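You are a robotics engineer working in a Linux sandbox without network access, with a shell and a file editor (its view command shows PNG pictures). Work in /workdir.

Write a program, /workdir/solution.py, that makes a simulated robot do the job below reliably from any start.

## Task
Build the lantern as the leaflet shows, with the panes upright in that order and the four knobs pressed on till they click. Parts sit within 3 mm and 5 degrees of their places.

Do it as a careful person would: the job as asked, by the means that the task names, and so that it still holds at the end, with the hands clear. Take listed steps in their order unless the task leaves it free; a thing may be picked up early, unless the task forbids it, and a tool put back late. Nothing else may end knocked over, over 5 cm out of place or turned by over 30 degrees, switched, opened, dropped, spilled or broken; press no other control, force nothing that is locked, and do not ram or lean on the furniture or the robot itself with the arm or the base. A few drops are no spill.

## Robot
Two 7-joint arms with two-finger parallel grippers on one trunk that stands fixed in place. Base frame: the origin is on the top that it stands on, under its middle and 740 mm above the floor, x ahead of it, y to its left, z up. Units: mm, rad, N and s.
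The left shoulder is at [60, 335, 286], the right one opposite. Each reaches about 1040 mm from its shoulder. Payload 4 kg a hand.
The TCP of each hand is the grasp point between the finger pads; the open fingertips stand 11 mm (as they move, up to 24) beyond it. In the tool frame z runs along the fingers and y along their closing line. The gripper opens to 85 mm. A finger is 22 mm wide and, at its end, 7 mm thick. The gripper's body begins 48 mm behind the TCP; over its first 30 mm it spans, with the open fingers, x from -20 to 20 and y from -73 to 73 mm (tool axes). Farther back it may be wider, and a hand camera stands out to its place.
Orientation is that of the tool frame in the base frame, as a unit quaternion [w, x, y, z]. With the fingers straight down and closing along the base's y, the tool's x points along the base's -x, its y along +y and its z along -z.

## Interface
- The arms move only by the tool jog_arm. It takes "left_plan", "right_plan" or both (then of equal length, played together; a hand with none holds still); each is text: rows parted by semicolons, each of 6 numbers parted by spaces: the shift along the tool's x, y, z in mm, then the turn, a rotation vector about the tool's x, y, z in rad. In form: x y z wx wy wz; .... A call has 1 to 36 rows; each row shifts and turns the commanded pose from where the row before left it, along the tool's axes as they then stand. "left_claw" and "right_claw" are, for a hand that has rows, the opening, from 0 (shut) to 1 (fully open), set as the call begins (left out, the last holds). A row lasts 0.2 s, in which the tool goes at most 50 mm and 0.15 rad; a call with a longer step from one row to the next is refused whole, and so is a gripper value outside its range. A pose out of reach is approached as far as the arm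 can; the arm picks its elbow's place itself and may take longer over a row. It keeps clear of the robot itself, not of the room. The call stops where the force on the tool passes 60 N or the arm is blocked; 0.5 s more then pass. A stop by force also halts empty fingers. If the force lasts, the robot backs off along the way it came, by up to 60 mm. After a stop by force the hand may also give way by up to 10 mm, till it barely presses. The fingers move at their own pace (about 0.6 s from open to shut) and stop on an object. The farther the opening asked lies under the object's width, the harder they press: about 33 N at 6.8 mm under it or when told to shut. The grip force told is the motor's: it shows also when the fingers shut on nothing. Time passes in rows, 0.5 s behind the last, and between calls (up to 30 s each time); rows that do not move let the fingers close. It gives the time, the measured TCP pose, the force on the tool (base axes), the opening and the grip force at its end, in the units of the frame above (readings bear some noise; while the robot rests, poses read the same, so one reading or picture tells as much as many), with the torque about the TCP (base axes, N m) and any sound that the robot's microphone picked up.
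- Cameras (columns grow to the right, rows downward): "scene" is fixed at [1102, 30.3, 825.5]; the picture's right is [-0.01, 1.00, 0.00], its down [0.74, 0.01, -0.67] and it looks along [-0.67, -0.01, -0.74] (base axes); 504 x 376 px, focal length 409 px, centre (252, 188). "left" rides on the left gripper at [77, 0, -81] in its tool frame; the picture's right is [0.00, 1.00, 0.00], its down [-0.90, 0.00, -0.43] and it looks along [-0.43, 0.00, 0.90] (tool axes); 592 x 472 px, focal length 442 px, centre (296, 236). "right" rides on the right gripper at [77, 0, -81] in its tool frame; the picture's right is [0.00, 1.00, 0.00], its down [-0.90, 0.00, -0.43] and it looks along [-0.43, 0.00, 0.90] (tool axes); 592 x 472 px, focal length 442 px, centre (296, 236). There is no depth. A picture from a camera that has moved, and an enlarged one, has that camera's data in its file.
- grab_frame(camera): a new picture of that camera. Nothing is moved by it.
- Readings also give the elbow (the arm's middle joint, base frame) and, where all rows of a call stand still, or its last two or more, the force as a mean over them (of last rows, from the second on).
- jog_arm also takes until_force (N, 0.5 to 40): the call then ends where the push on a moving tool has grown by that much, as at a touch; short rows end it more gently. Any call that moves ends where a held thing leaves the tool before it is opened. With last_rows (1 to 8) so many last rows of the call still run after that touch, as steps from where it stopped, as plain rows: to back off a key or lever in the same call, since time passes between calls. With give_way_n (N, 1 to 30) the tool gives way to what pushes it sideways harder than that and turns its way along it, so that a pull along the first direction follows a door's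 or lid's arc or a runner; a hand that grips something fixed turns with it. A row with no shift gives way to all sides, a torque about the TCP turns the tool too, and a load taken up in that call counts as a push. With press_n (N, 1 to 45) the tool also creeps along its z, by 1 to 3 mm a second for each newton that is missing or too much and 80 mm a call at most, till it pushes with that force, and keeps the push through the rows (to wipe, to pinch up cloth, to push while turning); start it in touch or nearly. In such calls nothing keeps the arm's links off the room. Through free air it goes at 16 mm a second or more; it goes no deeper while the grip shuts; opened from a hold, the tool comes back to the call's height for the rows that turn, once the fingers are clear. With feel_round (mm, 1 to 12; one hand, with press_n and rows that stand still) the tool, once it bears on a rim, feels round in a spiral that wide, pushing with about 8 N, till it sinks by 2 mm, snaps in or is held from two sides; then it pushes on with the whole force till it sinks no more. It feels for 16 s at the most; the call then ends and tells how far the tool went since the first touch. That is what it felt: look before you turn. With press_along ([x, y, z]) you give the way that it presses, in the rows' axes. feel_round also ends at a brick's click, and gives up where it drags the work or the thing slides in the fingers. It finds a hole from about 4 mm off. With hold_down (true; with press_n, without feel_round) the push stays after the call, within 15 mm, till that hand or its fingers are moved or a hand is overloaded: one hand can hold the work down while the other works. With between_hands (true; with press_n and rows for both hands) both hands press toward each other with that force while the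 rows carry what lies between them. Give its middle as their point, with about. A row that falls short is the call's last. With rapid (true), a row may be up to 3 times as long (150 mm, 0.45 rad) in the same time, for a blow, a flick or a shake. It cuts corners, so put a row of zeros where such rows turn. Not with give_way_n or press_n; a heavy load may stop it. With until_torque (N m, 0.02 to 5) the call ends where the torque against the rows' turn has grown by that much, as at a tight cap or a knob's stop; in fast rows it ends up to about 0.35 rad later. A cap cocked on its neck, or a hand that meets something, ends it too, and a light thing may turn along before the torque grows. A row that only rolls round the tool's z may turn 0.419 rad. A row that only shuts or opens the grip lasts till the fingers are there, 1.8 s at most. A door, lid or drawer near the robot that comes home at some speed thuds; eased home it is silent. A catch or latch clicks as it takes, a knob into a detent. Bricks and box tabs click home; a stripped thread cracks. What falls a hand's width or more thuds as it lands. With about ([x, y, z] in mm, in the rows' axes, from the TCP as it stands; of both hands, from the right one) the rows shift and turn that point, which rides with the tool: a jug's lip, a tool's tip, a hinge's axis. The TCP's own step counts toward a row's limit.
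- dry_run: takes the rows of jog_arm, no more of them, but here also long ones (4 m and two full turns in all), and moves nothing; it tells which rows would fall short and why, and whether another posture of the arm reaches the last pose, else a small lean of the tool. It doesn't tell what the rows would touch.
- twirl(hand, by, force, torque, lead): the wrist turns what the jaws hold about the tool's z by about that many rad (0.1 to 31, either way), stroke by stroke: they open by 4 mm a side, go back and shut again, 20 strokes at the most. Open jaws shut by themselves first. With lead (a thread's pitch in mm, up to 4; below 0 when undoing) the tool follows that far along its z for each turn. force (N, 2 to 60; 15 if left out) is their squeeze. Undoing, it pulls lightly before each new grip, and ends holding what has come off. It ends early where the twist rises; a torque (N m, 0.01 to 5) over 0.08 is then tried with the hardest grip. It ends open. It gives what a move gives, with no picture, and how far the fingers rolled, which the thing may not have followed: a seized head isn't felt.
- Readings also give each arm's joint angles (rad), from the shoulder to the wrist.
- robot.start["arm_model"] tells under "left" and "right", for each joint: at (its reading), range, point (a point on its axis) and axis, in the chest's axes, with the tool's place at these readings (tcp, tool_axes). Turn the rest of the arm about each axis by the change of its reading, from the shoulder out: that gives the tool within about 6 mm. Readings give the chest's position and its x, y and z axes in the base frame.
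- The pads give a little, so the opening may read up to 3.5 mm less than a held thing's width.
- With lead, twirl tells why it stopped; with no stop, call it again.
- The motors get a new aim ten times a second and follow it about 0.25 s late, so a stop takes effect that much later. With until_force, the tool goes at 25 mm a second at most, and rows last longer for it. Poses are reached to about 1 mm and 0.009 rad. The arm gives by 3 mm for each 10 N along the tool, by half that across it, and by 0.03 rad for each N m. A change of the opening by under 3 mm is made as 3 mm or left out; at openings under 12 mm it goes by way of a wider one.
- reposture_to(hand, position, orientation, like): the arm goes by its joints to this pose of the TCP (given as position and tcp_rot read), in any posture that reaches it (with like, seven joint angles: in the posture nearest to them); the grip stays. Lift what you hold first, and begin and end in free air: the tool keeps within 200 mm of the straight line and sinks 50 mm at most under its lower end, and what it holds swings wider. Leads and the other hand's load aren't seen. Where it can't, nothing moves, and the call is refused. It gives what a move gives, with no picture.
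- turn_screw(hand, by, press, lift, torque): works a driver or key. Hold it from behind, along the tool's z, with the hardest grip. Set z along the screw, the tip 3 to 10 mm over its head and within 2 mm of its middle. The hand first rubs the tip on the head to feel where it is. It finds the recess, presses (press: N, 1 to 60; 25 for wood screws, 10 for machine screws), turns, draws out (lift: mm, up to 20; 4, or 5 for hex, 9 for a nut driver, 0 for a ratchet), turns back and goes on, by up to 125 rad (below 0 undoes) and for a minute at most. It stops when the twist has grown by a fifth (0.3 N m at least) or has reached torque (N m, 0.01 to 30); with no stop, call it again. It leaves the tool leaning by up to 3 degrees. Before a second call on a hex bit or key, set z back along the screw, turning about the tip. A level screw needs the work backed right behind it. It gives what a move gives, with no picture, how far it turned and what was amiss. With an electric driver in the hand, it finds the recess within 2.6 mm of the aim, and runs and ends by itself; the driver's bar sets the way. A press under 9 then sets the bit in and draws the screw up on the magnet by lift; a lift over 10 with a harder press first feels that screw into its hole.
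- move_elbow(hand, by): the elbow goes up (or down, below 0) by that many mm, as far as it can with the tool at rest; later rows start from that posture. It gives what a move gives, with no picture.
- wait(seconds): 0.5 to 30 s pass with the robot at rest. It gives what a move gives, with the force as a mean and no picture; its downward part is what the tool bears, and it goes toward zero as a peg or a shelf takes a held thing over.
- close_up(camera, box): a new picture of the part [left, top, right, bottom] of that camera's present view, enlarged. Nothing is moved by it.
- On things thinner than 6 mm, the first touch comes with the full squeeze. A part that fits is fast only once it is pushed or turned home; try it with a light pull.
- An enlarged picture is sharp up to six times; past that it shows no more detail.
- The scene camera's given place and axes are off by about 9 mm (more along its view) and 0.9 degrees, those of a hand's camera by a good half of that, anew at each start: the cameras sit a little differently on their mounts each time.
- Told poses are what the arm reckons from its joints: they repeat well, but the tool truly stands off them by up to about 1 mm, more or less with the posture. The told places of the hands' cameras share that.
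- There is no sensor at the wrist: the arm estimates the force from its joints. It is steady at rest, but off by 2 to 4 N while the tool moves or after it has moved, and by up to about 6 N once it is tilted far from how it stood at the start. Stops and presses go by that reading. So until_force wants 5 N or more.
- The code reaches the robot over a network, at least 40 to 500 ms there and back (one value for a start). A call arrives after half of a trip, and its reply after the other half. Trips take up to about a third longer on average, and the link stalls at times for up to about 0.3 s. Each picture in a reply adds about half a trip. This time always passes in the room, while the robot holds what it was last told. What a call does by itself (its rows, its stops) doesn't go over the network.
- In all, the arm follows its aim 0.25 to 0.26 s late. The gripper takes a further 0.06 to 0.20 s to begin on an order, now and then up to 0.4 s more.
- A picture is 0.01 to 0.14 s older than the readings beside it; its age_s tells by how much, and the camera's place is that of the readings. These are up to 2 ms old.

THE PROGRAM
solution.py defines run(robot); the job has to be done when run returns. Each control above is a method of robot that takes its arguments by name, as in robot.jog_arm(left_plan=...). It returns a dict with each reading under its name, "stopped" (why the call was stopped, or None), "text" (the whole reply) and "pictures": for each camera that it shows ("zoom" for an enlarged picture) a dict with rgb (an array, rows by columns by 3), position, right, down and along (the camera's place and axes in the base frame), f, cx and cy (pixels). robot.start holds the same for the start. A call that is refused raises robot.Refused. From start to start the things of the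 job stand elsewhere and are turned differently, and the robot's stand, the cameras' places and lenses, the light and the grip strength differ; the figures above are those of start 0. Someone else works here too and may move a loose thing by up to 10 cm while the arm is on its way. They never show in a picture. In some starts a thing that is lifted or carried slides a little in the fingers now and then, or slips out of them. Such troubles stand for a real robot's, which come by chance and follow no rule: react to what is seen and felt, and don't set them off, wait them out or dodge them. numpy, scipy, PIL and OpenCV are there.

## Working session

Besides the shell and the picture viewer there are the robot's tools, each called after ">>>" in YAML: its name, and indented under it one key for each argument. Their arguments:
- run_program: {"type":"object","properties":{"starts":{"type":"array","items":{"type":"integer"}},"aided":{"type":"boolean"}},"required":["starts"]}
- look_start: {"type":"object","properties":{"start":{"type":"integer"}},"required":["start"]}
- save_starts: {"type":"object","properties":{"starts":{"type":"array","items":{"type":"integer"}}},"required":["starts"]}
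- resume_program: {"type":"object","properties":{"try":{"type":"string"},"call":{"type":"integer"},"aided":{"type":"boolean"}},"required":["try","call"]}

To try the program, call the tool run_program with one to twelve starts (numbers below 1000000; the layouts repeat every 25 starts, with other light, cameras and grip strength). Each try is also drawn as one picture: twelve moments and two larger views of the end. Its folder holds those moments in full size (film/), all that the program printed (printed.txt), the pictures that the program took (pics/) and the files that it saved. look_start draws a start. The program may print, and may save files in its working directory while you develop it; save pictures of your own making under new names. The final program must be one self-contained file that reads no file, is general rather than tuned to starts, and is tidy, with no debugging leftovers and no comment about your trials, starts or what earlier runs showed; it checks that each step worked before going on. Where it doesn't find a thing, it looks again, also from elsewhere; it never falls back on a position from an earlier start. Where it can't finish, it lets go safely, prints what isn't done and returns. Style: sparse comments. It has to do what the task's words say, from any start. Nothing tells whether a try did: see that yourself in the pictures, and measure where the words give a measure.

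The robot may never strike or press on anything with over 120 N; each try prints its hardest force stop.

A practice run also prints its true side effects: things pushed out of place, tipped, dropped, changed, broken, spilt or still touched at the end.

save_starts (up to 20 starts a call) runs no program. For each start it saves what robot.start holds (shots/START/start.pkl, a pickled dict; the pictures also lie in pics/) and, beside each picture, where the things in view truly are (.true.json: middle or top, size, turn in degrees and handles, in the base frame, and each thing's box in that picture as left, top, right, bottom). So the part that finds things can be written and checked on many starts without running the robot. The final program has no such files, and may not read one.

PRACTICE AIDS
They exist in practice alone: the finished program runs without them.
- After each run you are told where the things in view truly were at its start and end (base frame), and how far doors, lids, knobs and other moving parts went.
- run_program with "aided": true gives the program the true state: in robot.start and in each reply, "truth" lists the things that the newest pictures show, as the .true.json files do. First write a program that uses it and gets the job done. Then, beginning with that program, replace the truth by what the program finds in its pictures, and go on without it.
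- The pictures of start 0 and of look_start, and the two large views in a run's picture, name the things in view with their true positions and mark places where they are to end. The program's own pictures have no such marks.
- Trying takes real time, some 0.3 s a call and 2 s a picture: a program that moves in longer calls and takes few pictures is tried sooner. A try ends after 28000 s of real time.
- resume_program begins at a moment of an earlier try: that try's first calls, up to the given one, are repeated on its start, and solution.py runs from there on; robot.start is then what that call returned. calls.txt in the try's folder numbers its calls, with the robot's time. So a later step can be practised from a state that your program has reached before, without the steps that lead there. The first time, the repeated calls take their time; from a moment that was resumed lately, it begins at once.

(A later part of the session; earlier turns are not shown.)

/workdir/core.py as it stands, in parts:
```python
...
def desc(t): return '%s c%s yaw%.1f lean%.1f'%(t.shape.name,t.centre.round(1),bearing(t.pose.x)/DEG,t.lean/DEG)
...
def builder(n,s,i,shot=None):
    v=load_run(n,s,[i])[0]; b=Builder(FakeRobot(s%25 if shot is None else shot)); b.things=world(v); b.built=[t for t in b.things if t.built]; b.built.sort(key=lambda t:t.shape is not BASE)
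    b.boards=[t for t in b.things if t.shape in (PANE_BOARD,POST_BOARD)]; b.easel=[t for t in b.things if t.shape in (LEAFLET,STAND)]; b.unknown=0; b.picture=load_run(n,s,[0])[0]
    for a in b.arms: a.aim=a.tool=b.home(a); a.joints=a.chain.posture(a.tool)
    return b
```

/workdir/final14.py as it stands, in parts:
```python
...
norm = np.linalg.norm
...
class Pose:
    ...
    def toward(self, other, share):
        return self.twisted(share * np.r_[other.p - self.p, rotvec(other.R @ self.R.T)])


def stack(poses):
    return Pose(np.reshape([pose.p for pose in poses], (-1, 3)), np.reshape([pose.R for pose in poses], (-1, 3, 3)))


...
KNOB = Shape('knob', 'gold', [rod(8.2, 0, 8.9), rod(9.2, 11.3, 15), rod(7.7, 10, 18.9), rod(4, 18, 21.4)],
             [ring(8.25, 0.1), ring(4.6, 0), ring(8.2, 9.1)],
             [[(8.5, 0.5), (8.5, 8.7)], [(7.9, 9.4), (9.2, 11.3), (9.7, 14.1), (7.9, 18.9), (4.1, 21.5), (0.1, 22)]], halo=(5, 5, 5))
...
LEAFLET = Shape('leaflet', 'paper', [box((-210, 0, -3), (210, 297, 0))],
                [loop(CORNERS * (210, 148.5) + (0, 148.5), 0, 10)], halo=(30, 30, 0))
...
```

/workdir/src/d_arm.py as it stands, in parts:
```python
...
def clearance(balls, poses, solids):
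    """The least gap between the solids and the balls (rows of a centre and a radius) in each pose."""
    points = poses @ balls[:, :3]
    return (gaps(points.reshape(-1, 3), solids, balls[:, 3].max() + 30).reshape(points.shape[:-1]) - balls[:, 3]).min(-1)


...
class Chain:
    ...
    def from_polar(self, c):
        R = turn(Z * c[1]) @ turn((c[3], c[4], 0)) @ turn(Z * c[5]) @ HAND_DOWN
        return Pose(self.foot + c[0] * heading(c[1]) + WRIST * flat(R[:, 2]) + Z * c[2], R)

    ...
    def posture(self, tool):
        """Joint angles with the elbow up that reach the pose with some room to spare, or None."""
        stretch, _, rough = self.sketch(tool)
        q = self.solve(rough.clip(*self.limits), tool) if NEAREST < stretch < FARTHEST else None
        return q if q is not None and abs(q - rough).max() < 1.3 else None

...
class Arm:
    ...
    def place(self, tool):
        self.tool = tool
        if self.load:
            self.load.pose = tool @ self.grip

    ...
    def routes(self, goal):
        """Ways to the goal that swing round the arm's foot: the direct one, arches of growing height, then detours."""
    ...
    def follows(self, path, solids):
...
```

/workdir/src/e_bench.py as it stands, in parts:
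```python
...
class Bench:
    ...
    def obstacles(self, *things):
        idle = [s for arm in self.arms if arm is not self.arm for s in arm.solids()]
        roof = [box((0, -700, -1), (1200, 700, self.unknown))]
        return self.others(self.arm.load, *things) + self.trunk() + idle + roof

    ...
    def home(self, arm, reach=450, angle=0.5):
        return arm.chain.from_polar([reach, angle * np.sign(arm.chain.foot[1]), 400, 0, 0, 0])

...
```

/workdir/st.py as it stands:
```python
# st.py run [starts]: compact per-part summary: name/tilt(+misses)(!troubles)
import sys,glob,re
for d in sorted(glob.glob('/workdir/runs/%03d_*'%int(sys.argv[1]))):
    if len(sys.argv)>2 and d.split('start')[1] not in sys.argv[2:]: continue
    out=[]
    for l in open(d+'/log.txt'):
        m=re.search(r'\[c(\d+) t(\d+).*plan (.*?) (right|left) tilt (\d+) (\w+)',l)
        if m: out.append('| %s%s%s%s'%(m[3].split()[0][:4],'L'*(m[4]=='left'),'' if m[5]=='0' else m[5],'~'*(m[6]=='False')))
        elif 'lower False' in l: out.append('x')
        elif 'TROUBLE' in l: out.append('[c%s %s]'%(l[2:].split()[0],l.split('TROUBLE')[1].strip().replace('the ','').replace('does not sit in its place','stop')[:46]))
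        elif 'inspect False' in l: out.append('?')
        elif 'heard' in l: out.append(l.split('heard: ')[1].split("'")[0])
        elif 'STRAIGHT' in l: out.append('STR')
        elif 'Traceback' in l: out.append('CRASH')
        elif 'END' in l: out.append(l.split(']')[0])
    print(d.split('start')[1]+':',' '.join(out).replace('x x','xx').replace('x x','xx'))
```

>>> run_program:
  starts: [279,296,299,277,287,285]

```text
start 279: the program ran to its end; ended at 1026 s after 652 calls; force stops 0; side effects: none; picture: runs/048_start279/film.png
truly, at the start (base frame, mm): lantern base middle [460.0, -156.0, 10.0], turned -7.0 degrees; battery tealight middle [328.0, -223.0, 34.0], turned -142.0 degrees; lantern post middle [172.0, -135.0, 69.0], turned 0.0 degrees; lantern post middle [224.0, -135.0, 69.0], turned 0.0 degrees; lantern post middle [276.0, -135.0, 69.0], turned 0.0 degrees; lantern post middle [328.0, -135.0, 69.0], turned 0.0 degrees; blossom pane middle [689.0, -186.0, 59.0], turned 10.0 degrees; sun pane middle [708.0, -301.0, 59.0], turned 10.0 degrees; leaf pane middle [680.0, -129.0, 59.0], turned 10.0 degrees; snowflake pane middle [699.0, -244.0, 59.0], turned 10.0 degrees; lantern frame middle [905.0, -196.0, 12.0], turned -32.0 degrees; lantern knob middle [173.0, -174.0, 27.0], turned 123.0 degrees; lantern knob middle [226.0, -182.0, 27.0], turned -38.0 degrees; lantern knob middle [265.0, -342.0, 11.0], turned 48.0 degrees; lantern knob middle [224.0, -308.0, 27.0], turned 20.0 degrees; lantern leaflet middle [500.0, 50.0, 133.0], turned 0.0 degrees
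truly, at the end (base frame, mm): lantern base middle [442.0, -219.0, 10.0], turned -7.0 degrees; battery tealight middle [442.0, -219.0, 33.0], turned -125.0 degrees; lantern post middle [488.0, -183.0, 73.0], turned 173.0 degrees; lantern post middle [404.0, -173.0, 73.0], turned -97.0 degrees; lantern post middle [478.0, -266.0, 73.0], turned 83.0 degrees; lantern post middle [395.0, -257.0, 73.0], turned -7.0 degrees; blossom pane middle [437.0, -261.0, 70.0], turned -7.0 degrees; sun pane middle [483.0, -225.0, 70.0], turned 83.0 degrees; leaf pane middle [446.0, -178.0, 70.0], turned -7.0 degrees; snowflake pane middle [400.0, -215.0, 70.0], turned 84.0 degrees; lantern frame middle [441.0, -220.0, 125.0], turned 83.0 degrees; lantern knob middle [488.0, -183.0, 141.0], turned 98.0 degrees; lantern knob middle [478.0, -266.0, 141.0], turned 51.0 degrees; lantern knob middle [395.0, -257.0, 141.0], turned 151.0 degrees; lantern knob middle [404.0, -173.0, 141.0], turned 44.0 degrees
The lantern is built.

start 296: the program ran to its end; ended at 1018 s after 632 calls; force stops 0; side effects: none; picture: runs/048_start296/film.png
truly, at the start (base frame, mm): lantern base middle [407.0, 101.0, 10.0], turned 39.0 degrees; battery tealight middle [317.0, -101.0, 34.0], turned -109.0 degrees; lantern post middle [146.0, -115.0, 69.0], turned 45.0 degrees; lantern post middle [183.0, -79.0, 69.0], turned 45.0 degrees; lantern post middle [220.0, -42.0, 69.0], turned 45.0 degrees; lantern post middle [257.0, -5.0, 69.0], turned 45.0 degrees; blossom pane middle [542.0, 208.0, 59.0], turned 37.0 degrees; sun pane middle [612.0, 115.0, 59.0], turned 37.0 degrees; leaf pane middle [508.0, 254.0, 59.0], turned 37.0 degrees; snowflake pane middle [577.0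, 161.0, 59.0], turned 37.0 degrees; lantern frame middle [754.0, 238.0, 14.0], turned 112.0 degrees; lantern knob middle [260.0, -127.0, 27.0], turned 26.0 degrees; lantern knob middle [278.0, -275.0, 11.0], turned 164.0 degrees; lantern knob middle [278.0, -183.0, 27.0], turned 3.0 degrees; lantern knob middle [325.0, -250.0, 11.0], turned -165.0 degrees; lantern leaflet middle [221.0, 215.0, 133.0], turned 40.0 degrees
truly, at the end (base frame, mm): lantern base middle [408.0, 35.0, 10.0], turned 39.0 degrees; lantern post middle [414.0, 94.0, 73.0], turned -141.0 degrees; lantern post middle [348.0, 41.0, 73.0], turned -51.0 degrees; lantern post middle [467.0, 28.0, 73.0], turned 129.0 degrees; lantern post middle [401.0, -25.0, 73.0], turned 39.0 degrees; blossom pane middle [434.0, 2.0, 70.0], turned 39.0 degrees; sun pane middle [441.0, 61.0, 70.0], turned 129.0 degrees; leaf pane middle [381.0, 67.0, 70.0], turned 39.0 degrees; snowflake pane middle [375.0, 8.0, 70.0], turned 129.0 degrees; lantern frame middle [408.0, 35.0, 125.0], turned 39.0 degrees; lantern knob middle [414.0, 94.0, 141.0], turned -11.0 degrees; lantern knob middle [467.0, 28.0, 141.0], turned -67.0 degrees; lantern knob middle [348.0, 41.0, 141.0], turned 32.0 degrees; lantern knob middle [401.0, -25.0, 141.0], turned -108.0 degrees
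The lantern is built.

start 299: the program ran to its end; ended at 1137 s after 663 calls; force stops 0; side effects: none; picture: runs/048_start299/film.png
truly, at the start (base frame, mm): lantern base middle [485.0, -166.0, 10.0], turned 7.0 degrees; battery tealight middle [343.0, -306.0, 34.0], turned 13.0 degrees; lantern post middle [172.0, -135.0, 69.0], turned 0.0 degrees; lantern post middle [224.0, -135.0, 69.0], turned 0.0 degrees; lantern post middle [276.0, -135.0, 69.0], turned 0.0 degrees; lantern post middle [328.0, -135.0, 69.0], turned 0.0 degrees; blossom pane middle [701.0, -185.0, 59.0], turned 8.0 degrees; sun pane middle [717.0, -300.0, 59.0], turned 8.0 degrees; leaf pane middle [692.0, -128.0, 59.0], turned 8.0 degrees; snowflake pane middle [709.0, -242.0, 59.0], turned 8.0 degrees; lantern frame middle [866.0, -177.0, 14.0], turned -73.0 degrees; lantern knob middle [81.0, -204.0, 11.0], turned -31.0 degrees; lantern knob middle [163.0, -266.0, 27.0], turned -22.0 degrees; lantern knob middle [257.0, -341.0, 11.0], turned -158.0 degrees; lantern knob middle [178.0, -388.0, 9.0], turned -26.0 degrees; lantern leaflet middle [500.0, 50.0, 133.0], turned 0.0 degrees
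truly, at the end (base frame, mm): lantern base middle [468.0, -230.0, 10.0], turned 7.0 degrees; lantern post middle [422.0, -193.0, 73.0], turned -83.0 degrees; lantern post middle [505.0, -183.0, 73.0], turned -173.0 degrees; lantern post middle [515.0, -267.0, 73.0], turned 97.0 degrees; lantern post middle [432.0, -276.0, 73.0], turned 7.0 degrees; blossom pane middle [474.0, -271.0, 70.0], turned 7.0 degrees; sun pane middle [510.0, -225.0, 70.0], turned 97.0 degrees; leaf pane middle [463.0, -188.0, 70.0], turned 7.0 degrees; snowflake pane middle [427.0, -235.0, 70.0], turned 97.0 degrees; lantern frame middle [469.0, -229.0, 125.0], turned -83.0 degrees; lantern knob middle [422.0, -193.0, 141.0], turned 89.0 degrees; lantern knob middle [515.0, -267.0, 141.0], turned -91.0 degrees; lantern knob middle [432.0, -276.0, 141.0], turned 138.0 degrees; lantern knob middle [505.0, -183.0, 141.0], turned -53.0 degrees
The lantern is built.

start 277: the program ran to its end; ended at 1384 s after 739 calls; force stops 0; side effects: none; picture: runs/048_start277/film.png
truly, at the start (base frame, mm): lantern base middle [485.0, -158.0, 10.0], turned 27.0 degrees; battery tealight middle [343.0, -237.0, 34.0], turned -92.0 degrees; lantern post middle [172.0, -135.0, 69.0], turned 0.0 degrees; lantern post middle [224.0, -135.0, 69.0], turned 0.0 degrees; lantern post middle [276.0, -135.0, 69.0], turned 0.0 degrees; lantern post middle [328.0, -135.0, 69.0], turned 0.0 degrees; blossom pane middle [666.0, -180.0, 59.0], turned 3.0 degrees; sun pane middle [672.0, -296.0, 59.0], turned 3.0 degrees; leaf pane middle [664.0, -122.0, 59.0], turned 3.0 degrees; snowflake pane middle [669.0, -238.0, 59.0], turned 3.0 degrees; lantern frame middle [854.0, -296.0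, 13.0], turned 74.0 degrees; lantern knob middle [136.0, -340.0, 9.0], turned 130.0 degrees; lantern knob middle [180.0, -199.0, 27.0], turned -159.0 degrees; lantern knob middle [224.0, -358.0, 11.0], turned 165.0 degrees; lantern leaflet middle [533.0, 41.0, 133.0], turned 0.0 degrees; lantern post board middle [250.0, -210.0, 8.0], turned 0.0 degrees
truly, at the end (base frame, mm): lantern base middle [485.0, -157.0, 10.0], turned 27.0 degrees; lantern post middle [503.0, -101.0, 73.0], turned -153.0 degrees; lantern post middle [541.0, -175.0, 73.0], turned 117.0 degrees; lantern post middle [428.0, -139.0, 73.0], turned -63.0 degrees; lantern post middle [467.0, -214.0, 73.0], turned 27.0 degrees; blossom pane middle [465.0, -120.0, 70.0], turned 27.0 degrees; sun pane middle [447.0, -177.0, 70.0], turned -62.0 degrees; leaf pane middle [504.0, -194.0, 70.0], turned 27.0 degrees; snowflake pane middle [522.0, -138.0, 70.0], turned -63.0 degrees; lantern frame middle [485.0, -157.0, 125.0], turned 117.0 degrees; lantern knob middle [541.0, -175.0, 141.0], turned -10.0 degrees; lantern knob middle [503.0, -100.0, 141.0], turned -29.0 degrees; lantern knob middle [428.0, -139.0, 141.0], turned 179.0 degrees; lantern knob middle [466.0, -214.0, 141.0], turned -130.0 degrees
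The lantern is built.

start 287: the program ran to its end; ended at 1973 s after 760 calls; force stops 0; side effects: none; picture: runs/048_start287/film.png
truly, at the start (base frame, mm): lantern base middle [462.0, -153.0, 10.0], turned -14.0 degrees; battery tealight middle [376.0, -268.0, 25.0], turned -165.0 degrees; lantern post middle [172.0, -135.0, 69.0], turned 0.0 degrees; lantern post middle [224.0, -135.0, 69.0], turned 0.0 degrees; lantern post middle [276.0, -135.0, 69.0], turned 0.0 degrees; lantern post middle [328.0, -135.0, 69.0], turned 0.0 degrees; blossom pane middle [700.0, -188.0, 59.0], turned 3.0 degrees; sun pane middle [707.0, -303.0, 59.0], turned 3.0 degrees; leaf pane middle [696.0, -130.0, 59.0], turned 3.0 degrees; snowflake pane middle [703.0, -246.0, 59.0], turned 3.0 degrees; lantern frame middle [849.0, -150.0, 14.0], turned -38.0 degrees; lantern knob middle [274.0, -276.0, 27.0], turned -75.0 degrees; lantern knob middle [217.0, -209.0, 27.0], turned 137.0 degrees; lantern knob middle [130.0, -293.0, 11.0], turned -169.0 degrees; lantern knob middle [178.0, -47.0, 11.0], turned -109.0 degrees; lantern leaflet middle [445.0, 41.0, 133.0], turned -3.0 degrees
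truly, at the end (base frame, mm): lantern base middle [462.0, -153.0, 10.0], turned -14.0 degrees; lantern post middle [512.0, -123.0, 73.0], turned 165.0 degrees; lantern post middle [431.0, -102.0, 73.0], turned -104.0 degrees; lantern post middle [492.0, -205.0, 73.0], turned 76.0 degrees; lantern post middle [411.0, -184.0, 73.0], turned -15.0 degrees; blossom pane middle [451.0, -194.0, 70.0], turned -14.0 degrees; sun pane middle [502.0, -164.0, 70.0], turned 76.0 degrees; leaf pane middle [472.0, -112.0, 70.0], turned -14.0 degrees; snowflake pane middle [421.0, -144.0, 70.0], turned 76.0 degrees; lantern frame middle [461.0, -153.0, 125.0], turned -104.0 degrees; lantern knob middle [301.0, -261.0, 27.0], turned -24.0 degrees; lantern knob middle [217.0, -209.0, 27.0], turned 137.0 degrees; lantern knob middle [130.0, -293.0, 11.0], turned -169.0 degrees; lantern knob middle [197.0, 22.0, 11.0], turned -109.0 degrees
Not done: the left arm found no free way. Still to be mounted: knob, knob, knob, knob.

start 285: the program ran to its end; ended at 1187 s after 633 calls; force stops 0; side effects: none; picture: runs/048_start285/film.png
truly, at the start (base frame, mm): lantern base middle [514.0, -168.0, 10.0], turned 24.0 degrees; battery tealight middle [358.0, -348.0, 24.0], turned -175.0 degrees; lantern post middle [222.0, -135.0, 69.0], turned 0.0 degrees; lantern post middle [274.0, -135.0, 69.0], turned 0.0 degrees; lantern post middle [326.0, -135.0, 69.0], turned 0.0 degrees; lantern post middle [378.0, -135.0, 69.0], turned 0.0 degrees; blossom pane middle [724.0, -183.0, 59.0], turned 8.0 degrees; sun pane middle [739.0, -298.0, 59.0], turned 8.0 degrees; leaf pane middle [716.0, -125.0, 59.0], turned 8.0 degrees; snowflake pane middle [731.0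, -240.0, 59.0], turned 8.0 degrees; lantern frame middle [902.0, -171.0, 14.0], turned -9.0 degrees; lantern knob middle [197.0, -306.0, 27.0], turned 36.0 degrees; lantern knob middle [266.0, -349.0, 11.0], turned 6.0 degrees; lantern knob middle [187.0, -64.0, 11.0], turned -134.0 degrees; lantern knob middle [241.0, -218.0, 27.0], turned 110.0 degrees; lantern leaflet middle [550.0, 50.0, 133.0], turned 0.0 degrees
truly, at the end (base frame, mm): lantern base middle [514.0, -228.0, 10.0], turned 23.0 degrees; lantern post middle [536.0, -173.0, 73.0], turned -157.0 degrees; lantern post middle [569.0, -250.0, 73.0], turned 113.0 degrees; lantern post middle [459.0, -205.0, 73.0], turned -67.0 degrees; lantern post middle [492.0, -283.0, 73.0], turned 23.0 degrees; blossom pane middle [497.0, -189.0, 70.0], turned 23.0 degrees; sun pane middle [476.0, -244.0, 70.0], turned -67.0 degrees; leaf pane middle [530.0, -266.0, 70.0], turned -157.0 degrees; snowflake pane middle [553.0, -211.0, 70.0], turned -67.0 degrees; lantern frame middle [514.0, -227.0, 125.0], turned 23.0 degrees; lantern knob middle [569.0, -250.0, 141.0], turned 98.0 degrees; lantern knob middle [459.0, -205.0, 141.0], turned -32.0 degrees; lantern knob middle [536.0, -173.0, 141.0], turned -14.0 degrees; lantern knob middle [492.0, -283.0, 141.0], turned 92.0 degrees
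The lantern is built.
```

```bash
cd /workdir; python3 st.py 48; cat seg.sh; grep -n "TROUBLE\|STATE\|HAULED\|DRAGGED\|RELOCATED\|MADE ROOM\|POCKET\|no way\|STRAIGHT" runs/048_start287/log.txt | cut -c1-200 | tail -90
```

```text
277: [c61 knob lies where no hand can take it] [c75 knob lies where no hand can take it] [c90 knob lies where no hand can take it] [c104 knob lies where no hand can take it] [c104 knob lies where no hand can take it] | teal | post STR | post | post thud [c226 post slipped out of fingers] | post105 thud [c252 post slipped out of fingers] | post97 [c278 post slipped out of fingers] | post98 [c311 post stop] STR | post45 | post8 | blos | sun | leaf | snow | fram30 | knob23 snap | knob23 snap | knob120 [c619 right arm found no free way] | knob120 [c646 knob stop] STR | knob60 snap | knob38 snap [c739 t1384 v215
279: | knob52 | teal [c82 tealight is no longer where it was seen] ? | teal8 | post | post | post | post8 | blos | sun | leaf | snow | fram45 | knob30 [c422 fingers did not get round knob] | knob30 snap | knob15 snap | knob23 snap [c577 knob lies where no hand can take it] | knob7~ [c606 knob stop] | knob30 snap [c652 t1026 v200
285: | knob38 [c56 right arm found no free way] | knob52 | teal7 | post | post | post | post | blos7 x | sun7 | leaf7 [c337 leaf pane has shifted in fingers] | snow7 | fram30 | knob15 snap | knob23 snap | knob30 snap pop snap [c558 knob lies where no hand can take it] | knob7~ [c587 knob stop] | knob38 snap [c633 t1186 v194
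287: [c61 knob lies where no hand can take it] [c75 knob lies where no hand can take it] [c89 knob lies where no hand can take it] [c146 knob lies where no hand can take it] [c146 knob lies where no hand can take it] | teal7 | post | post | post | post8 | blos | sun | leaf | snow | fram22 STR | knobL15 [c497 left arm found no free way] STR | knob38 [c517 right arm found no free way] [c527 right arm did not arrive (None)] [c531 right arm did not arrive (None)] STR | knobL45 [c549 left arm found no free way] | knob38 STR [c567 right arm found no free way] STR | knobL15 [c587 left arm found no free way] STR | knobL15 [c608 left arm found no free way] STR | knob45 [c627 right arm found no free way] | knobL45 [c641 left arm found no free way] STR | knobL15 [c663 left arm found no free way] STR | knobL45 [c685 left arm found no free way] STR | knobL15 [c706 left arm found no free way] STR | knob45 STR [c729 right arm found no free way] | knobL15 [c739 right arm found no free way] STR | knobL45 [c758 left arm found no free way] [c758 left arm found no free way] [c760 t1973 v195
296: | knob52 | teal | post | post | post | post8 | blos15 | sun7 | leaf15 | snow7 | framL | knob8 snap | knob8 snap | knob15 snap [c558 knob lies where no hand can take it] | knob~ [c587 knob stop] | knob38 snap [c632 t1018 v187
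299: | knob30~ | teal | post | post | post thud [c189 post slipped out of fingers] | post90 [c221 post stop] | post45 | post8 | blos | sun | leaf | snow | fram22 | knob30 snap | knob98 [c495 knob stop] STR | knob38 STR snap | knob30 snap [c618 knob lies where no hand can take it] | knob52 snap [c663 t1137 v192
#!/bin/bash
# seg.sh run start c0 c1 pattern
awk -v a=$3 -v b=$4 '{c=substr($1,3)+0} c>=a&&c<=b' /workdir/runs/$(printf %03d $1)_start$2/log.txt | grep "$5" | sed 's/ t[0-9]* / /; s/  */ /g; s/\[ /[/g; s/ \]/]/g; s/ drift.*//' | cut -c1-${6:-150}
262:[c510 t953 v144] STRAIGHTENED 0.6
263:[c510 t953 v144]   no way to [610.72   1.22 117.1    0.01   0.35   1.72]
271:[c517 t973 v146]   no way to [607.18   1.21  67.41  -0.01   0.65   0.01]
272:[c517 t973 v146] TROUBLE the right arm found no free way
273:[c520 t988 v147]   no way to [582.06   1.19  79.66  -0.     0.35   1.75]
275:[c523 t993 v148]   no way to [582.06   1.19  79.66  -0.     0.35   1.75]
276:[c523 t993 v148]   no way to [610.73   1.22 117.02   0.01   0.35   1.72]
277:[c523 t993 v148]   no way to [610.72   1.18 117.02  -0.01   0.35  -1.72]
278:[c527 t1004 v148] TROUBLE the right arm did not arrive (None)
279:[c531 t1012 v148] TROUBLE the right arm did not arrive (None)
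280:[c534 t1014 v149]   no way to [582.06   1.19  79.66  -0.     0.35   1.75]
281:[c538 t1025 v149] STRAIGHTENED 0.6
282:[c538 t1025 v149]   no way to [582.06   1.19  79.66  -0.     0.35   1.75]
283:[c541 t1034 v150]   no way to [582.06   1.19  79.66  -0.     0.35   1.75]
284:[c541 t1034 v150]   no way to [610.73   1.22 117.02   0.01   0.35   1.72]
285:[c541 t1034 v150]   no way to [610.72   1.18 117.02  -0.01   0.35  -1.72]
291:[c549 t1080 v152]   no way to [282.26  -0.27  61.61  -0.76   0.2   -1.83]
292:[c549 t1080 v152] TROUBLE the left arm found no free way
293:[c558 t1099 v154]   no way to [316.33   1.3  109.78   0.     0.     0.77]
294:[c558 t1099 v154]   no way to [582.18   1.19  80.08  -0.     0.35   1.75]
300:[c564 t1118 v156]   no way to [605.23   1.21  68.59  -0.01   0.65   0.01]
301:[c567 t1142 v156] STRAIGHTENED 0.6
302:[c567 t1142 v156]   no way to [605.23   1.21  68.59  -0.01   0.65   0.01]
303:[c567 t1142 v156] TROUBLE the right arm found no free way
304:[c571 t1153 v157]   no way to [610.75   1.18 116.68  -0.01   0.35  -1.72]
306:[c575 t1164 v158]   no way to [582.1    1.19  79.32  -0.     0.35   1.75]
311:[c578 t1172 v159]   no way to [453.67   1.2  384.63   0.     0.     0.  ]
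312:[c578 t1172 v159]   no way to [450.   -0.5 400.    0.    0.   -0. ]
314:[c582 t1190 v159] STRAIGHTENED 0.6
318:[c587 t1222 v160]   no way to [235.5   -1.12  77.79  -0.03  -0.26   3.04]
319:[c587 t1222 v160] TROUBLE the left arm found no free way
325:[c599 t1250 v163]   no way to [453.62   1.2  384.86   0.     0.     0.  ]
326:[c599 t1250 v163]   no way to [450.   -0.5 400.    0.    0.   -0. ]
328:[c603 t1266 v163] STRAIGHTENED 0.6
330:[c608 t1310 v164]   no way to [245.45  -1.19  80.61   0.04  -0.26  -3.  ]
331:[c608 t1310 v164] TROUBLE the left arm found no free way
332:[c617 t1330 v166]   no way to [610.71   1.22 117.19   0.01   0.35   1.72]
333:[c621 t1344 v166] STRAIGHTENED 0.6
334:[c621 t1344 v166]   no way to [610.71   1.22 117.19   0.01   0.35   1.72]
335:[c621 t1344 v166]   no way to [575.62   1.23 215.8    0.01   0.35   0.84]
336:[c621 t1344 v166]   no way to [645.82   1.11 172.03  -0.03   0.35   0.96]
337:[c621 t1344 v166]   no way to [651.65   1.26 169.49   0.02   0.35   1.69]
349:[c627 t1374 v168]   no way to [637.17   1.21  64.41  -0.01   0.79   0.01]
350:[c627 t1374 v168] TROUBLE the right arm found no free way
351:[c633 t1414 v170]   no way to [610.62   1.22 117.05   0.01   0.35   1.72]
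357:[c641 t1468 v172]   no way to [282.01  -0.27  61.39  -0.76   0.2    1.31]
358:[c641 t1468 v172] TROUBLE the left arm found no free way
359:[c650 t1488 v174]   no way to [611.     1.22 117.22   0.01   0.35   1.72]
360:[c654 t1503 v174] STRAIGHTENED 0.6
361:[c654 t1503 v174]   no way to [611.     1.22 117.22   0.01   0.35   1.72]
368:[c663 t1560 v176]   no way to [246.14  -1.19  77.59   0.04  -0.26  -3.  ]
369:[c663 t1560 v176] TROUBLE the left arm found no free way
371:[c672 t1580 v178]   no way to [610.87   1.22 117.07   0.01   0.35   1.72]
372:[c676 t1594 v178] STRAIGHTENED 0.6
373:[c676 t1594 v178]   no way to [610.87   1.22 117.07   0.01   0.35   1.72]
374:[c676 t1594 v178]   no way to [575.78   1.23 215.68   0.01   0.35   0.84]
375:[c676 t1594 v178]   no way to [645.98   1.11 171.91  -0.03   0.35   0.96]
382:[c685 t1653 v180]   no way to [281.8   -0.27  62.92  -0.76   0.19   1.32]
383:[c685 t1653 v180] TROUBLE the left arm found no free way
388:[c697 t1680 v183]   no way to [453.72   1.2  384.87   0.     0.     0.  ]
389:[c697 t1680 v183]   no way to [450.   -0.5 400.    0.    0.   -0. ]
391:[c701 t1696 v183] STRAIGHTENED 0.6
393:[c706 t1739 v184]   no way to [246.73  -1.19  83.07   0.04  -0.26  -3.  ]
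394:[c706 t1739 v184] TROUBLE the left arm found no free way
395:[c715 t1759 v186]   no way to [610.82   1.22 117.2    0.01   0.35   1.72]
396:[c719 t1773 v186] STRAIGHTENED 0.6
397:[c719 t1773 v186]   no way to [610.82   1.22 117.2    0.01   0.35   1.72]
398:[c719 t1773 v186]   no way to [575.72   1.23 215.81   0.01   0.35   0.84]
404:[c723 t1786 v187]   no way to [453.69   1.2  384.87   0.     0.     0.  ]
407:[c726 t1796 v188]   no way to [640.87   1.21  68.08  -0.01   0.79   0.01]
408:[c729 t1834 v188] STRAIGHTENED 0.6
409:[c729 t1834 v188]   no way to [640.87   1.21  68.08  -0.01   0.79   0.01]
410:[c729 t1834 v188] TROUBLE the right arm found no free way
411:[c733 t1845 v189]   no way to [651.71   1.14 169.49  -0.02   0.35  -1.69]
417:[c739 t1856 v191]   no way to [453.38   1.2  384.1    0.     0.     0.  ]
418:[c739 t1856 v191]   no way to [214.99   1.2  387.75   0.    -0.35   0.  ]
419:[c739 t1856 v191]   no way to [212.64   1.2  487.73   0.    -0.35   0.  ]
420:[c739 t1856 v191]   no way to [427.79   1.2  308.31   0.     0.     0.  ]
421:[c739 t1856 v191]   no way to [216.86   1.2  307.77   0.    -0.35   0.  ]
423:[c739 t1856 v191]   no way to [450.   -0.5 400.    0.    0.   -0. ]
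424:[c739 t1856 v191] TROUBLE the right arm found no free way
425:[c739 t1856 v191]   no way to [314.27   1.29 108.77   0.     0.    -1.83]
426:[c739 t1856 v191]   no way to [294.16   1.25 153.64   0.     0.    -1.8 ]
427:[c742 t1894 v192]   no way to [651.4    1.14 168.73  -0.02   0.35  -1.69]
428:[c746 t1906 v192] STRAIGHTENED 0.6
429:[c746 t1906 v192]   no way to [651.4    1.14 168.73  -0.02   0.35  -1.69]
430:[c746 t1906 v192]   no way to [610.48   1.22 116.43   0.01   0.35   1.72]
436:[c758 t1971 v195]   no way to [282.18  -0.27  61.31  -0.76   0.2    1.31]
437:[c758 t1971 v195] TROUBLE the left arm found no free way
438:[c758 t1971 v195] TROUBLE the left arm found no free way
```

View /workdir/runs/048_start287/film.png

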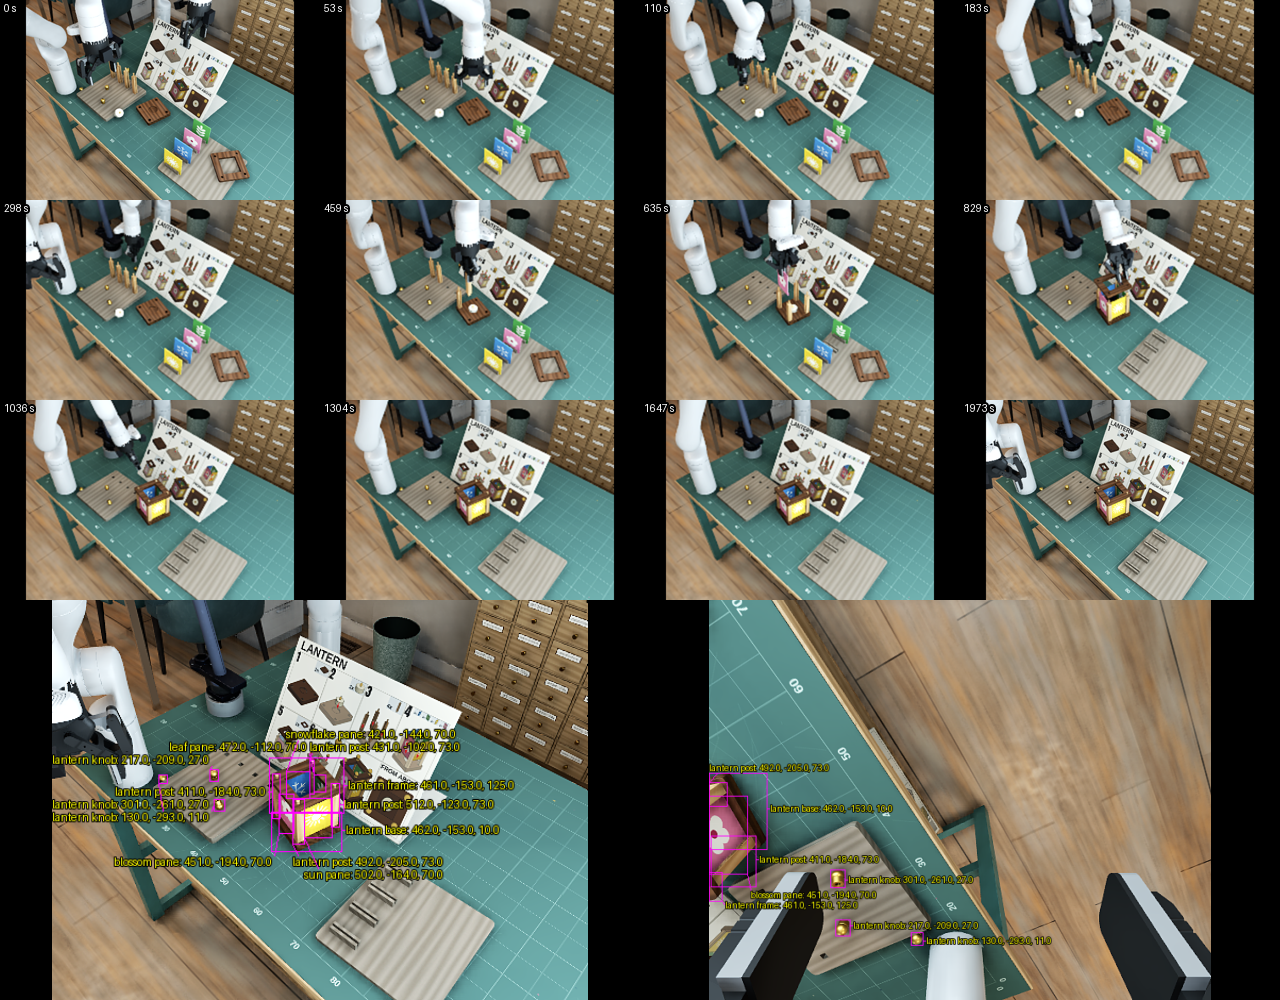

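```bash
cd /workdir; ./seg.sh 48 287 470 570 "." 260 | grep -v "likeliest\|real\|lens" | head -70; cat tp5.py | head -40
```

```text
[c471 v135] watch 2 base c[461.4 -153.6 9.7] yaw75.7 lean0.0/0 [0.47, 0.77]
[c471 v135] PUT True frame c[460.8 -153.3 125.] yaw-14.0 lean0.2/165 [-0.61 0.12 -0.01] [-0. -0.17 0.26]
[c471 v135] STATE 11
[c486 v140] no way to [610.6 1.22 117.2 0.01 0.35 1.72]
[c489 v140] STRAIGHTENED 0.6
[c489 v140] no way to [610.6 1.22 117.2 0.01 0.35 1.72]
[c489 v140] no way to [575.51 1.23 215.82 0.01 0.35 0.84]
[c489 v140] no way to [645.71 1.12 172.05 -0.03 0.35 0.96]
[c492 v141] inspect True knob c[197. 21.2 11.2] yaw-0.0 lean0.0/-1
[c492 v141] inspect True knob c[197. 21.2 11.2] yaw-0.0 lean0.0/-1
[c495 v142] plan knob left tilt 15 True [-3.88 0. 27.49] 33.4 [254.18 -1.19 28.03 0.04 -0.26 -3.] cost 6 [] cpu 118
[c497 v142] no way to [241.37 -1.2 76.33 0.04 -0.26 -2.99]
[c497 v142] TROUBLE the left arm found no free way
[c506 v144] no way to [610.72 1.22 117.1 0.01 0.35 1.72]
[c510 v144] STRAIGHTENED 0.6
[c510 v144] no way to [610.72 1.22 117.1 0.01 0.35 1.72]
[c513 v144] arrived off [2.94 2.16 6.03] 0.011062786000709274
[c514 v145] inspect True knob c[197. 21.3 11.2] yaw-0.0 lean0.0/102
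[c516 v145] arrived off [-1.1 -1.58 -4.04] 0.0067841371479470235
[c517 v146] plan knob right tilt 38 True [-10.96 0. 27.28] 33.4 [576.74 1.21 27.74 -0.01 0.65 0.01] cost 3 [] cpu 133
[c517 v146] no way to [607.18 1.21 67.41 -0.01 0.65 0.01]
[c517 v146] TROUBLE the right arm found no free way
[c520 v147] no way to [582.06 1.19 79.66 -0. 0.35 1.75]
[c523 v148] no way to [582.06 1.19 79.66 -0. 0.35 1.75]
[c523 v148] no way to [610.73 1.22 117.02 0.01 0.35 1.72]
[c523 v148] no way to [610.72 1.18 117.02 -0.01 0.35 -1.72]
[c527 v148] TROUBLE the right arm did not arrive (None)
[c531 v148] TROUBLE the right arm did not arrive (None)
[c534 v149] no way to [582.06 1.19 79.66 -0. 0.35 1.75]
[c538 v149] STRAIGHTENED 0.6
[c538 v149] no way to [582.06 1.19 79.66 -0. 0.35 1.75]
[c541 v150] no way to [582.06 1.19 79.66 -0. 0.35 1.75]
[c541 v150] no way to [610.73 1.22 117.02 0.01 0.35 1.72]
[c541 v150] no way to [610.72 1.18 117.02 -0.01 0.35 -1.72]
[c544 v151] inspect True knob c[197.1 21.4 11.6] yaw-0.0 lean0.0/-2
[c547 v152] plan knob left tilt 45 True [15.91 0. 25.37] 33.4 [275.4 -0.39 26.26 -0.78 0.1 -1.7] cost 8 [] cpu 162
[c549 v152] no way to [282.26 -0.27 61.61 -0.76 0.2 -1.83]
[c549 v152] TROUBLE the left arm found no free way
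[c558 v154] no way to [316.33 1.3 109.78 0. 0. 0.77]
[c558 v154] no way to [582.18 1.19 80.08 -0. 0.35 1.75]
[c561 v155] inspect True knob c[197.1 21.3 10.8] yaw-0.0 lean0.0/94
[c564 v156] plan knob right tilt 38 True [-8.97 0. 28.8] 33.4 [574.79 1.21 28.93 -0.01 0.65 0.01] cost 9 [] cpu 183
[c564 v156] no way to [605.23 1.21 68.59 -0.01 0.65 0.01]
[c567 v156] STRAIGHTENED 0.6
[c567 v156] no way to [605.23 1.21 68.59 -0.01 0.65 0.01]
[c567 v156] TROUBLE the right arm found no free way
from tp2 import *
for n,s,i,nb in eval(sys.argv[1]):
    b=builder(n,s,i)
    for a in b.arms: a.calibrated=True
    k=min((t for t in b.things if t.shape is KNOB and not t.built),key=lambda t:norm(t.centre-b.built[0].centre))
    b.built.sort(key=lambda t:([BASE]+STEPS).index(t.shape))
    for t in b.built[nb:]: b.things.remove(t)
    b.built=b.built[:nb]; table=table_outline([b.picture]); t0=time.time(); r=next(b.hauls(k,table),None); t1=time.time()-t0
    if r:
        displace(b.built,Pose(r[2])); p=b.plan(k); tool=r[1].pose@r[1].grasp.hand
        print(s,nb,desc(k),r[0].shape.name,r[1].arm.name,r[2],'lean',round(between(tool.z,-Z)/DEG),tool.p,'then plan',p and round(p.cost),'%.1fs'%t1,flush=True)
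    else: print(s,nb,'none; drag',next(b.planner(k).drags(b.arms,table),[0,0,None])[2],'%.1fs'%t1)
```

```bash
cd /workdir; cat tp2.py | head -40; grep -n "no way\|no free way" runs/03[4689]*/log.txt runs/046*/log.txt runs/048*/log.txt | grep TROUBLE | cut -d: -f1 | uniq -c; grep -c "did not arrive" runs/03[4689]*/log.txt runs/04[678]*/log.txt | grep -v ":0"; sed -n '520,534p' runs/048_start287/calls.txt | cut -c1-200
```

```text
from tpocket import *
import core
def pickable(b,k,kinds):
    P=b.planner(k)
    for own,(hands,width,exact) in kinds:
        picks=(k.pose if exact else Pose(k.centre-KNOB.centre))@stack(symmetries(KNOB))
        for arm in b.arms:
            taking=P.screen(arm,picks[None]@hands[:,None],width).min(1)
            for j in np.argsort(taking)[:25]:
                if taking[j]<np.inf and P.cheapest(arm,Grasp(hands[j],width,exact),0,picks).pose: return True
    return False
rolled=lambda rolls:[pinches([(8,Pose(Z*11,turn(X*r*DEG))) for r in rolls],23,(4,2),45,False,(0,-5,5))]
K=[('.',grasps(KNOB)[1:]),(',',grasps(KNOB)[:1]),('1',rolled((-10,10))),('2',rolled((-18,18)))]
if __name__=='__main__':
    n,s,i=map(int,sys.argv[1:4]); b=scene(n,s,i); base=b.built[0]; print(desc(base),[desc(t) for t in b.easel[:1]])
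    F=standing(flat(base.centre),bearing(b.easel[0].pose.x))
    for v in range(140,-100,-15):
        row=''
        for u in range(-130,140,20):
            x,y,_=F@np.array([u,v,0]); c=''
            for a in (0,):
                k=lying(x,y,bearing(F.x)+a*DEG,b)
                if gaps(k.pose@KNOB.hull+Z*.5,b.others()).min()<0: c+=' '; continue
                c+=next((m for m,kinds in K if pickable(b,k,kinds)),'#')
            row+=c+' '
        print('%4d'%v,row,flush=True)
      1 runs/036_start187/log.txt
      3 runs/046_start258/log.txt
      2 runs/046_start260/log.txt
      1 runs/048_start277/log.txt
      1 runs/048_start285/log.txt
     15 runs/048_start287/log.txt
runs/039_start209/log.txt:1
runs/048_start287/log.txt:2
520 988.1 s close_up
521 988.9 s dry_run
522 992.9 s jog_arm
523 993.2 s close_up
524 995.1 s dry_run
525 1001.3 s jog_arm
526 1001.5 s dry_run
527 1003.9 s jog_arm
528 1004.3 s dry_run
529 1009.2 s jog_arm
530 1009.4 s dry_run
531 1011.8 s jog_arm
532 1012.1 s dry_run
533 1013.6 s jog_arm
534 1013.9 s close_up
```

```bash
cd /workdir; cat tpocket.py | head -30; cat > tn.py <<'E'
from tpocket import *
n,s,i=48,287,146
b=builder(n,s,i)
print([desc(t) for t in b.things if t.shape in (KNOB,LEAFLET)])
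def why(arm,goal,solids,width=33.4,margin=25):
    from collections import Counter
    bulk=np.vstack([arm.bulk(),arm.bulk(width)]); ends=clearance(bulk,stack([arm.aim,goal]),solids); C=Counter(); print('ends',ends)
    for j,path in enumerate(arm.routes(goal)):
        dense=[a.toward(c,s) for a,c in zip([arm.aim]+path,path) for s in (.5,1)]
        away=np.array([[norm(p.p-e.p) for e in (arm.aim,goal)] for p in dense])
        needed=np.minimum(margin,(ends-1.5+.12*np.maximum(away-30,0)).min(1))
        sl=clearance(bulk,stack(dense),solids)-needed; k=sl.argmin()
        f=arm.follows(path,solids); C[(bool(sl.min()>0),f)]+=1
        if j<13: print(j,round(sl.min(),1),'%d/%d'%(k,len(sl)),dense[k].p,away[k],f)
    print(C)
for arm,goals in ((b.arms[0],([607.18,1.21,67.41,-0.01,0.65,0.01],[610.6,1.22,117.2,0.01,0.35,1.72])),(b.arms[1],([241.37,-1.2,76.33,0.04,-0.26,-2.99],[282.26,-0.27,61.61,-0.76,0.2,-1.83]))):
    b.arm=arm
    for a in b.arms: a.place(b.home(a)); a.aim=a.tool; a.joints=a.chain.posture(a.tool); a.width=85
    for g in goals: print(arm.name,g); why(arm,arm.chain.from_polar(np.array(g)),b.obstacles())
E
python3 tn.py
```

```text
from core import *
import time
def scene(n,s,i):
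    b=builder(n,s,i); b.things=[t for t in b.things if t.built or t.shape is not KNOB]
    for a in b.arms: a.calibrated=True
    return b
def lying(x,y,a,b):
    R=turn(Z*a)@turn(X*83*DEG); p=Pose(np.array([x,y,0])-flat(R@KNOB.centre),R); t=Thing(KNOB,p.shifted(Z*(60-(p@KNOB.hull)[:,2].min())))
    floor=max([0]+[s.pose.p[2]+s.half[2] for s in solids_of(b.boards)[:9] if s.distance(np.array([[x,y,5.]]))[0]<0])
    t.pose=t.pose.shifted(Z*(floor-60)); return t
if __name__=='__main__':
    n,s,i=map(int,sys.argv[1:4]); b=scene(n,s,i); base=b.built[0]; print(desc(base),[desc(t) for t in b.easel[:1]])
    F=standing(flat(base.centre),bearing(b.easel[0].pose.x))
    for v in range(170,-100,-15):
        row=''
        for u in range(-130,140,20):
            x,y,_=F@np.array([u,v,0]); c=''
            for a in (0,90):
                k=lying(x,y,bearing(F.x)+a*DEG,b)
                if gaps(k.pose@KNOB.hull+Z*.5,b.others()).min()<0: c+=' '; continue
                b.things.append(k); p=b.plan(k); b.things.remove(k)
                c+='#' if p is None else '.' if p.grasp.exact else 'o'
            row+=c+' '
        print('%4d'%v,row,flush=True)
['leaflet c[446.9  12.  132.8] yaw-1.8 lean62.0', 'knob c[197.   21.3  11.2] yaw-0.0 lean0.0', 'knob c[ 128.1 -294.    11.3] yaw-80.5 lean140.0', 'knob c[ 215.6 -208.5   27.3] yaw-108.7 lean140.0', 'knob c[ 291.2 -274.5   25.2] yaw95.8 lean84.5']
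right [607.18, 1.21, 67.41, -0.01, 0.65, 0.01]
ends [373.21  14.95]
0 -77.4 58/70 [309.91   8.95 119.67] [638.04 123.77] True
1 -34.4 80/90 [210.92  61.74 203.47] [683.37 136.06] False
2 -52.8 66/76 [256.13  41.6  182.54] [656.95 125.31] False
3 -38.7 80/90 [208.99  56.62 203.38] [679.55 136.08] False
4 -51.1 69/78 [248.41  45.5  171.01] [666.68 111.36] False
5 -43.0 82/92 [206.58  50.24 203.31] [674.81 136.45] False
6 -55.1 67/76 [245.73  40.08 179.58] [659.8  119.43] False
7 -44.8 86/94 [204.98  46.01 175.56] [680.31 109.45] False
8 -60.7 71/80 [237.8   35.17 175.56] [659.38 114.56] False
9 -49.6 88/96 [202.09  38.34 172.98] [675.6  108.49] False
10 -61.1 72/80 [228.83  30.36 166.77] [661.22 105.72] False
11 -50.5 90/98 [198.2   28.03 172.91] [668.21 111.49] False
12 -62.3 78/86 [220.74  22.53 162.36] [658.83 103.2 ] False
Counter({(False, False): 41, (False, True): 2})
right [610.6, 1.22, 117.2, 0.01, 0.35, 1.72]
ends [373.21  34.02]
0 -55.7 57/70 [355.58  66.62 165.68] [662.98 155.24] True
1 -22.6 77/84 [227.37 136.14 211.47] [743.    94.72] False
2 -34.4 67/74 [269.54 125.64 187.9 ] [727.92  82.99] False
3 -24.8 77/84 [225.41 130.79 211.04] [738.82  95.02] False
4 -34.4 68/74 [261.21 124.73 182.37] [730.88  74.77] False
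5 -24.5 77/84 [223.57 125.76 210.69] [734.88  95.67] False
6 -34.3 66/74 [266.89 112.36 209.49] [710.3  104.37] False
7 -24.0 81/88 [221.67 120.56 205.54] [732.09  92.04] False
8 -34.2 67/76 [262.21 103.43 219.28] [700.71 114.62] False
9 -23.3 87/94 [218.97 113.2  203.76] [726.75  92.88] False
10 -34.4 71/80 [253.08  95.99 219.04] [696.48 115.17] False
11 -22.1 99/106 [215.85 104.66 199.33] [721.27  92.61] False
12 -34.1 82/90 [241.9   91.2  207.98] [698.37 106.05] False
Counter({(False, False): 37, (False, True): 6})
left [241.37, -1.2, 76.33, 0.04, -0.26, -2.99]
ends [373.21  16.16]
0 -69.9 62/74 [267.35  60.03 124.44] [589.29  96.12] True
1 -34.4 89/98 [187.86  35.42 194.03] [611.91 117.7 ] True
2 -34.4 70/82 [241.57  49.51 238.16] [564.08 171.1 ] True
3 -34.3 91/100 [187.86  35.42 194.22] [611.84 117.89] True
4 -34.3 72/84 [237.12  47.95 238.43] [567.08 169.88] True
5 -33.3 94/102 [187.86  35.42 188.23] [613.88 111.9 ] True
6 -34.5 74/86 [233.35  46.69 238.65] [569.58 168.95] True
7 -33.9 101/110 [187.86  35.42 197.38] [610.79 121.05] False
8 -34.3 77/88 [226.28  44.44 227.64] [577.53 156.37] True
9 -32.7 104/114 [187.86  35.42 218.43] [604.13 142.1 ] False
10 -34.5 82/92 [218.12  42.11 209.55] [588.41 136.78] False
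11 -32.7 114/124 [187.86  35.42 217.6 ] [604.38 141.27] False
12 -34.4 89/98 [213.18  40.79 201.9 ] [594.06 128.21] False
Counter({(False, False): 49, (False, True): 37})
left [282.26, -0.27, 61.61, -0.76, 0.2, -1.83]
ends [373.21  -1.28]
0 -11.2 35/42 [284.03 104.63 109.95] [555.09  88.05] True
1 -23.3 54/66 [221.77  65.4  230.81] [560.31 169.19] True
2 -25.8 53/58 [238.09  74.14 123.14] [588.48  64.25] True
3 -23.4 56/68 [221.77  65.4  230.46] [560.42 168.85] True
4 -25.5 55/60 [236.74  73.38 123.01] [589.65  63.7 ] True
5 -23.2 60/72 [221.77  65.4  230.16] [560.51 168.55] True
6 -25.2 57/62 [235.59  72.74 122.9 ] [590.64  63.26] True
7 -23.4 66/78 [221.77  65.4  233.83] [559.41 172.22] False
8 -24.5 51/64 [259.75  87.37 249.49] [520.64 192.94] True
9 -22.8 72/84 [221.77  65.4  229.49] [560.71 167.88] False
10 -24.6 65/70 [233.02  71.31 122.66] [592.85  62.36] False
11 -22.6 82/94 [221.77  65.4  229.17] [560.81 167.56] False
12 -25.4 65/78 [251.46  82.08 244.41] [529.92 185.94] False
Counter({(False, True): 23, (False, False): 19, (True, False): 1})
```

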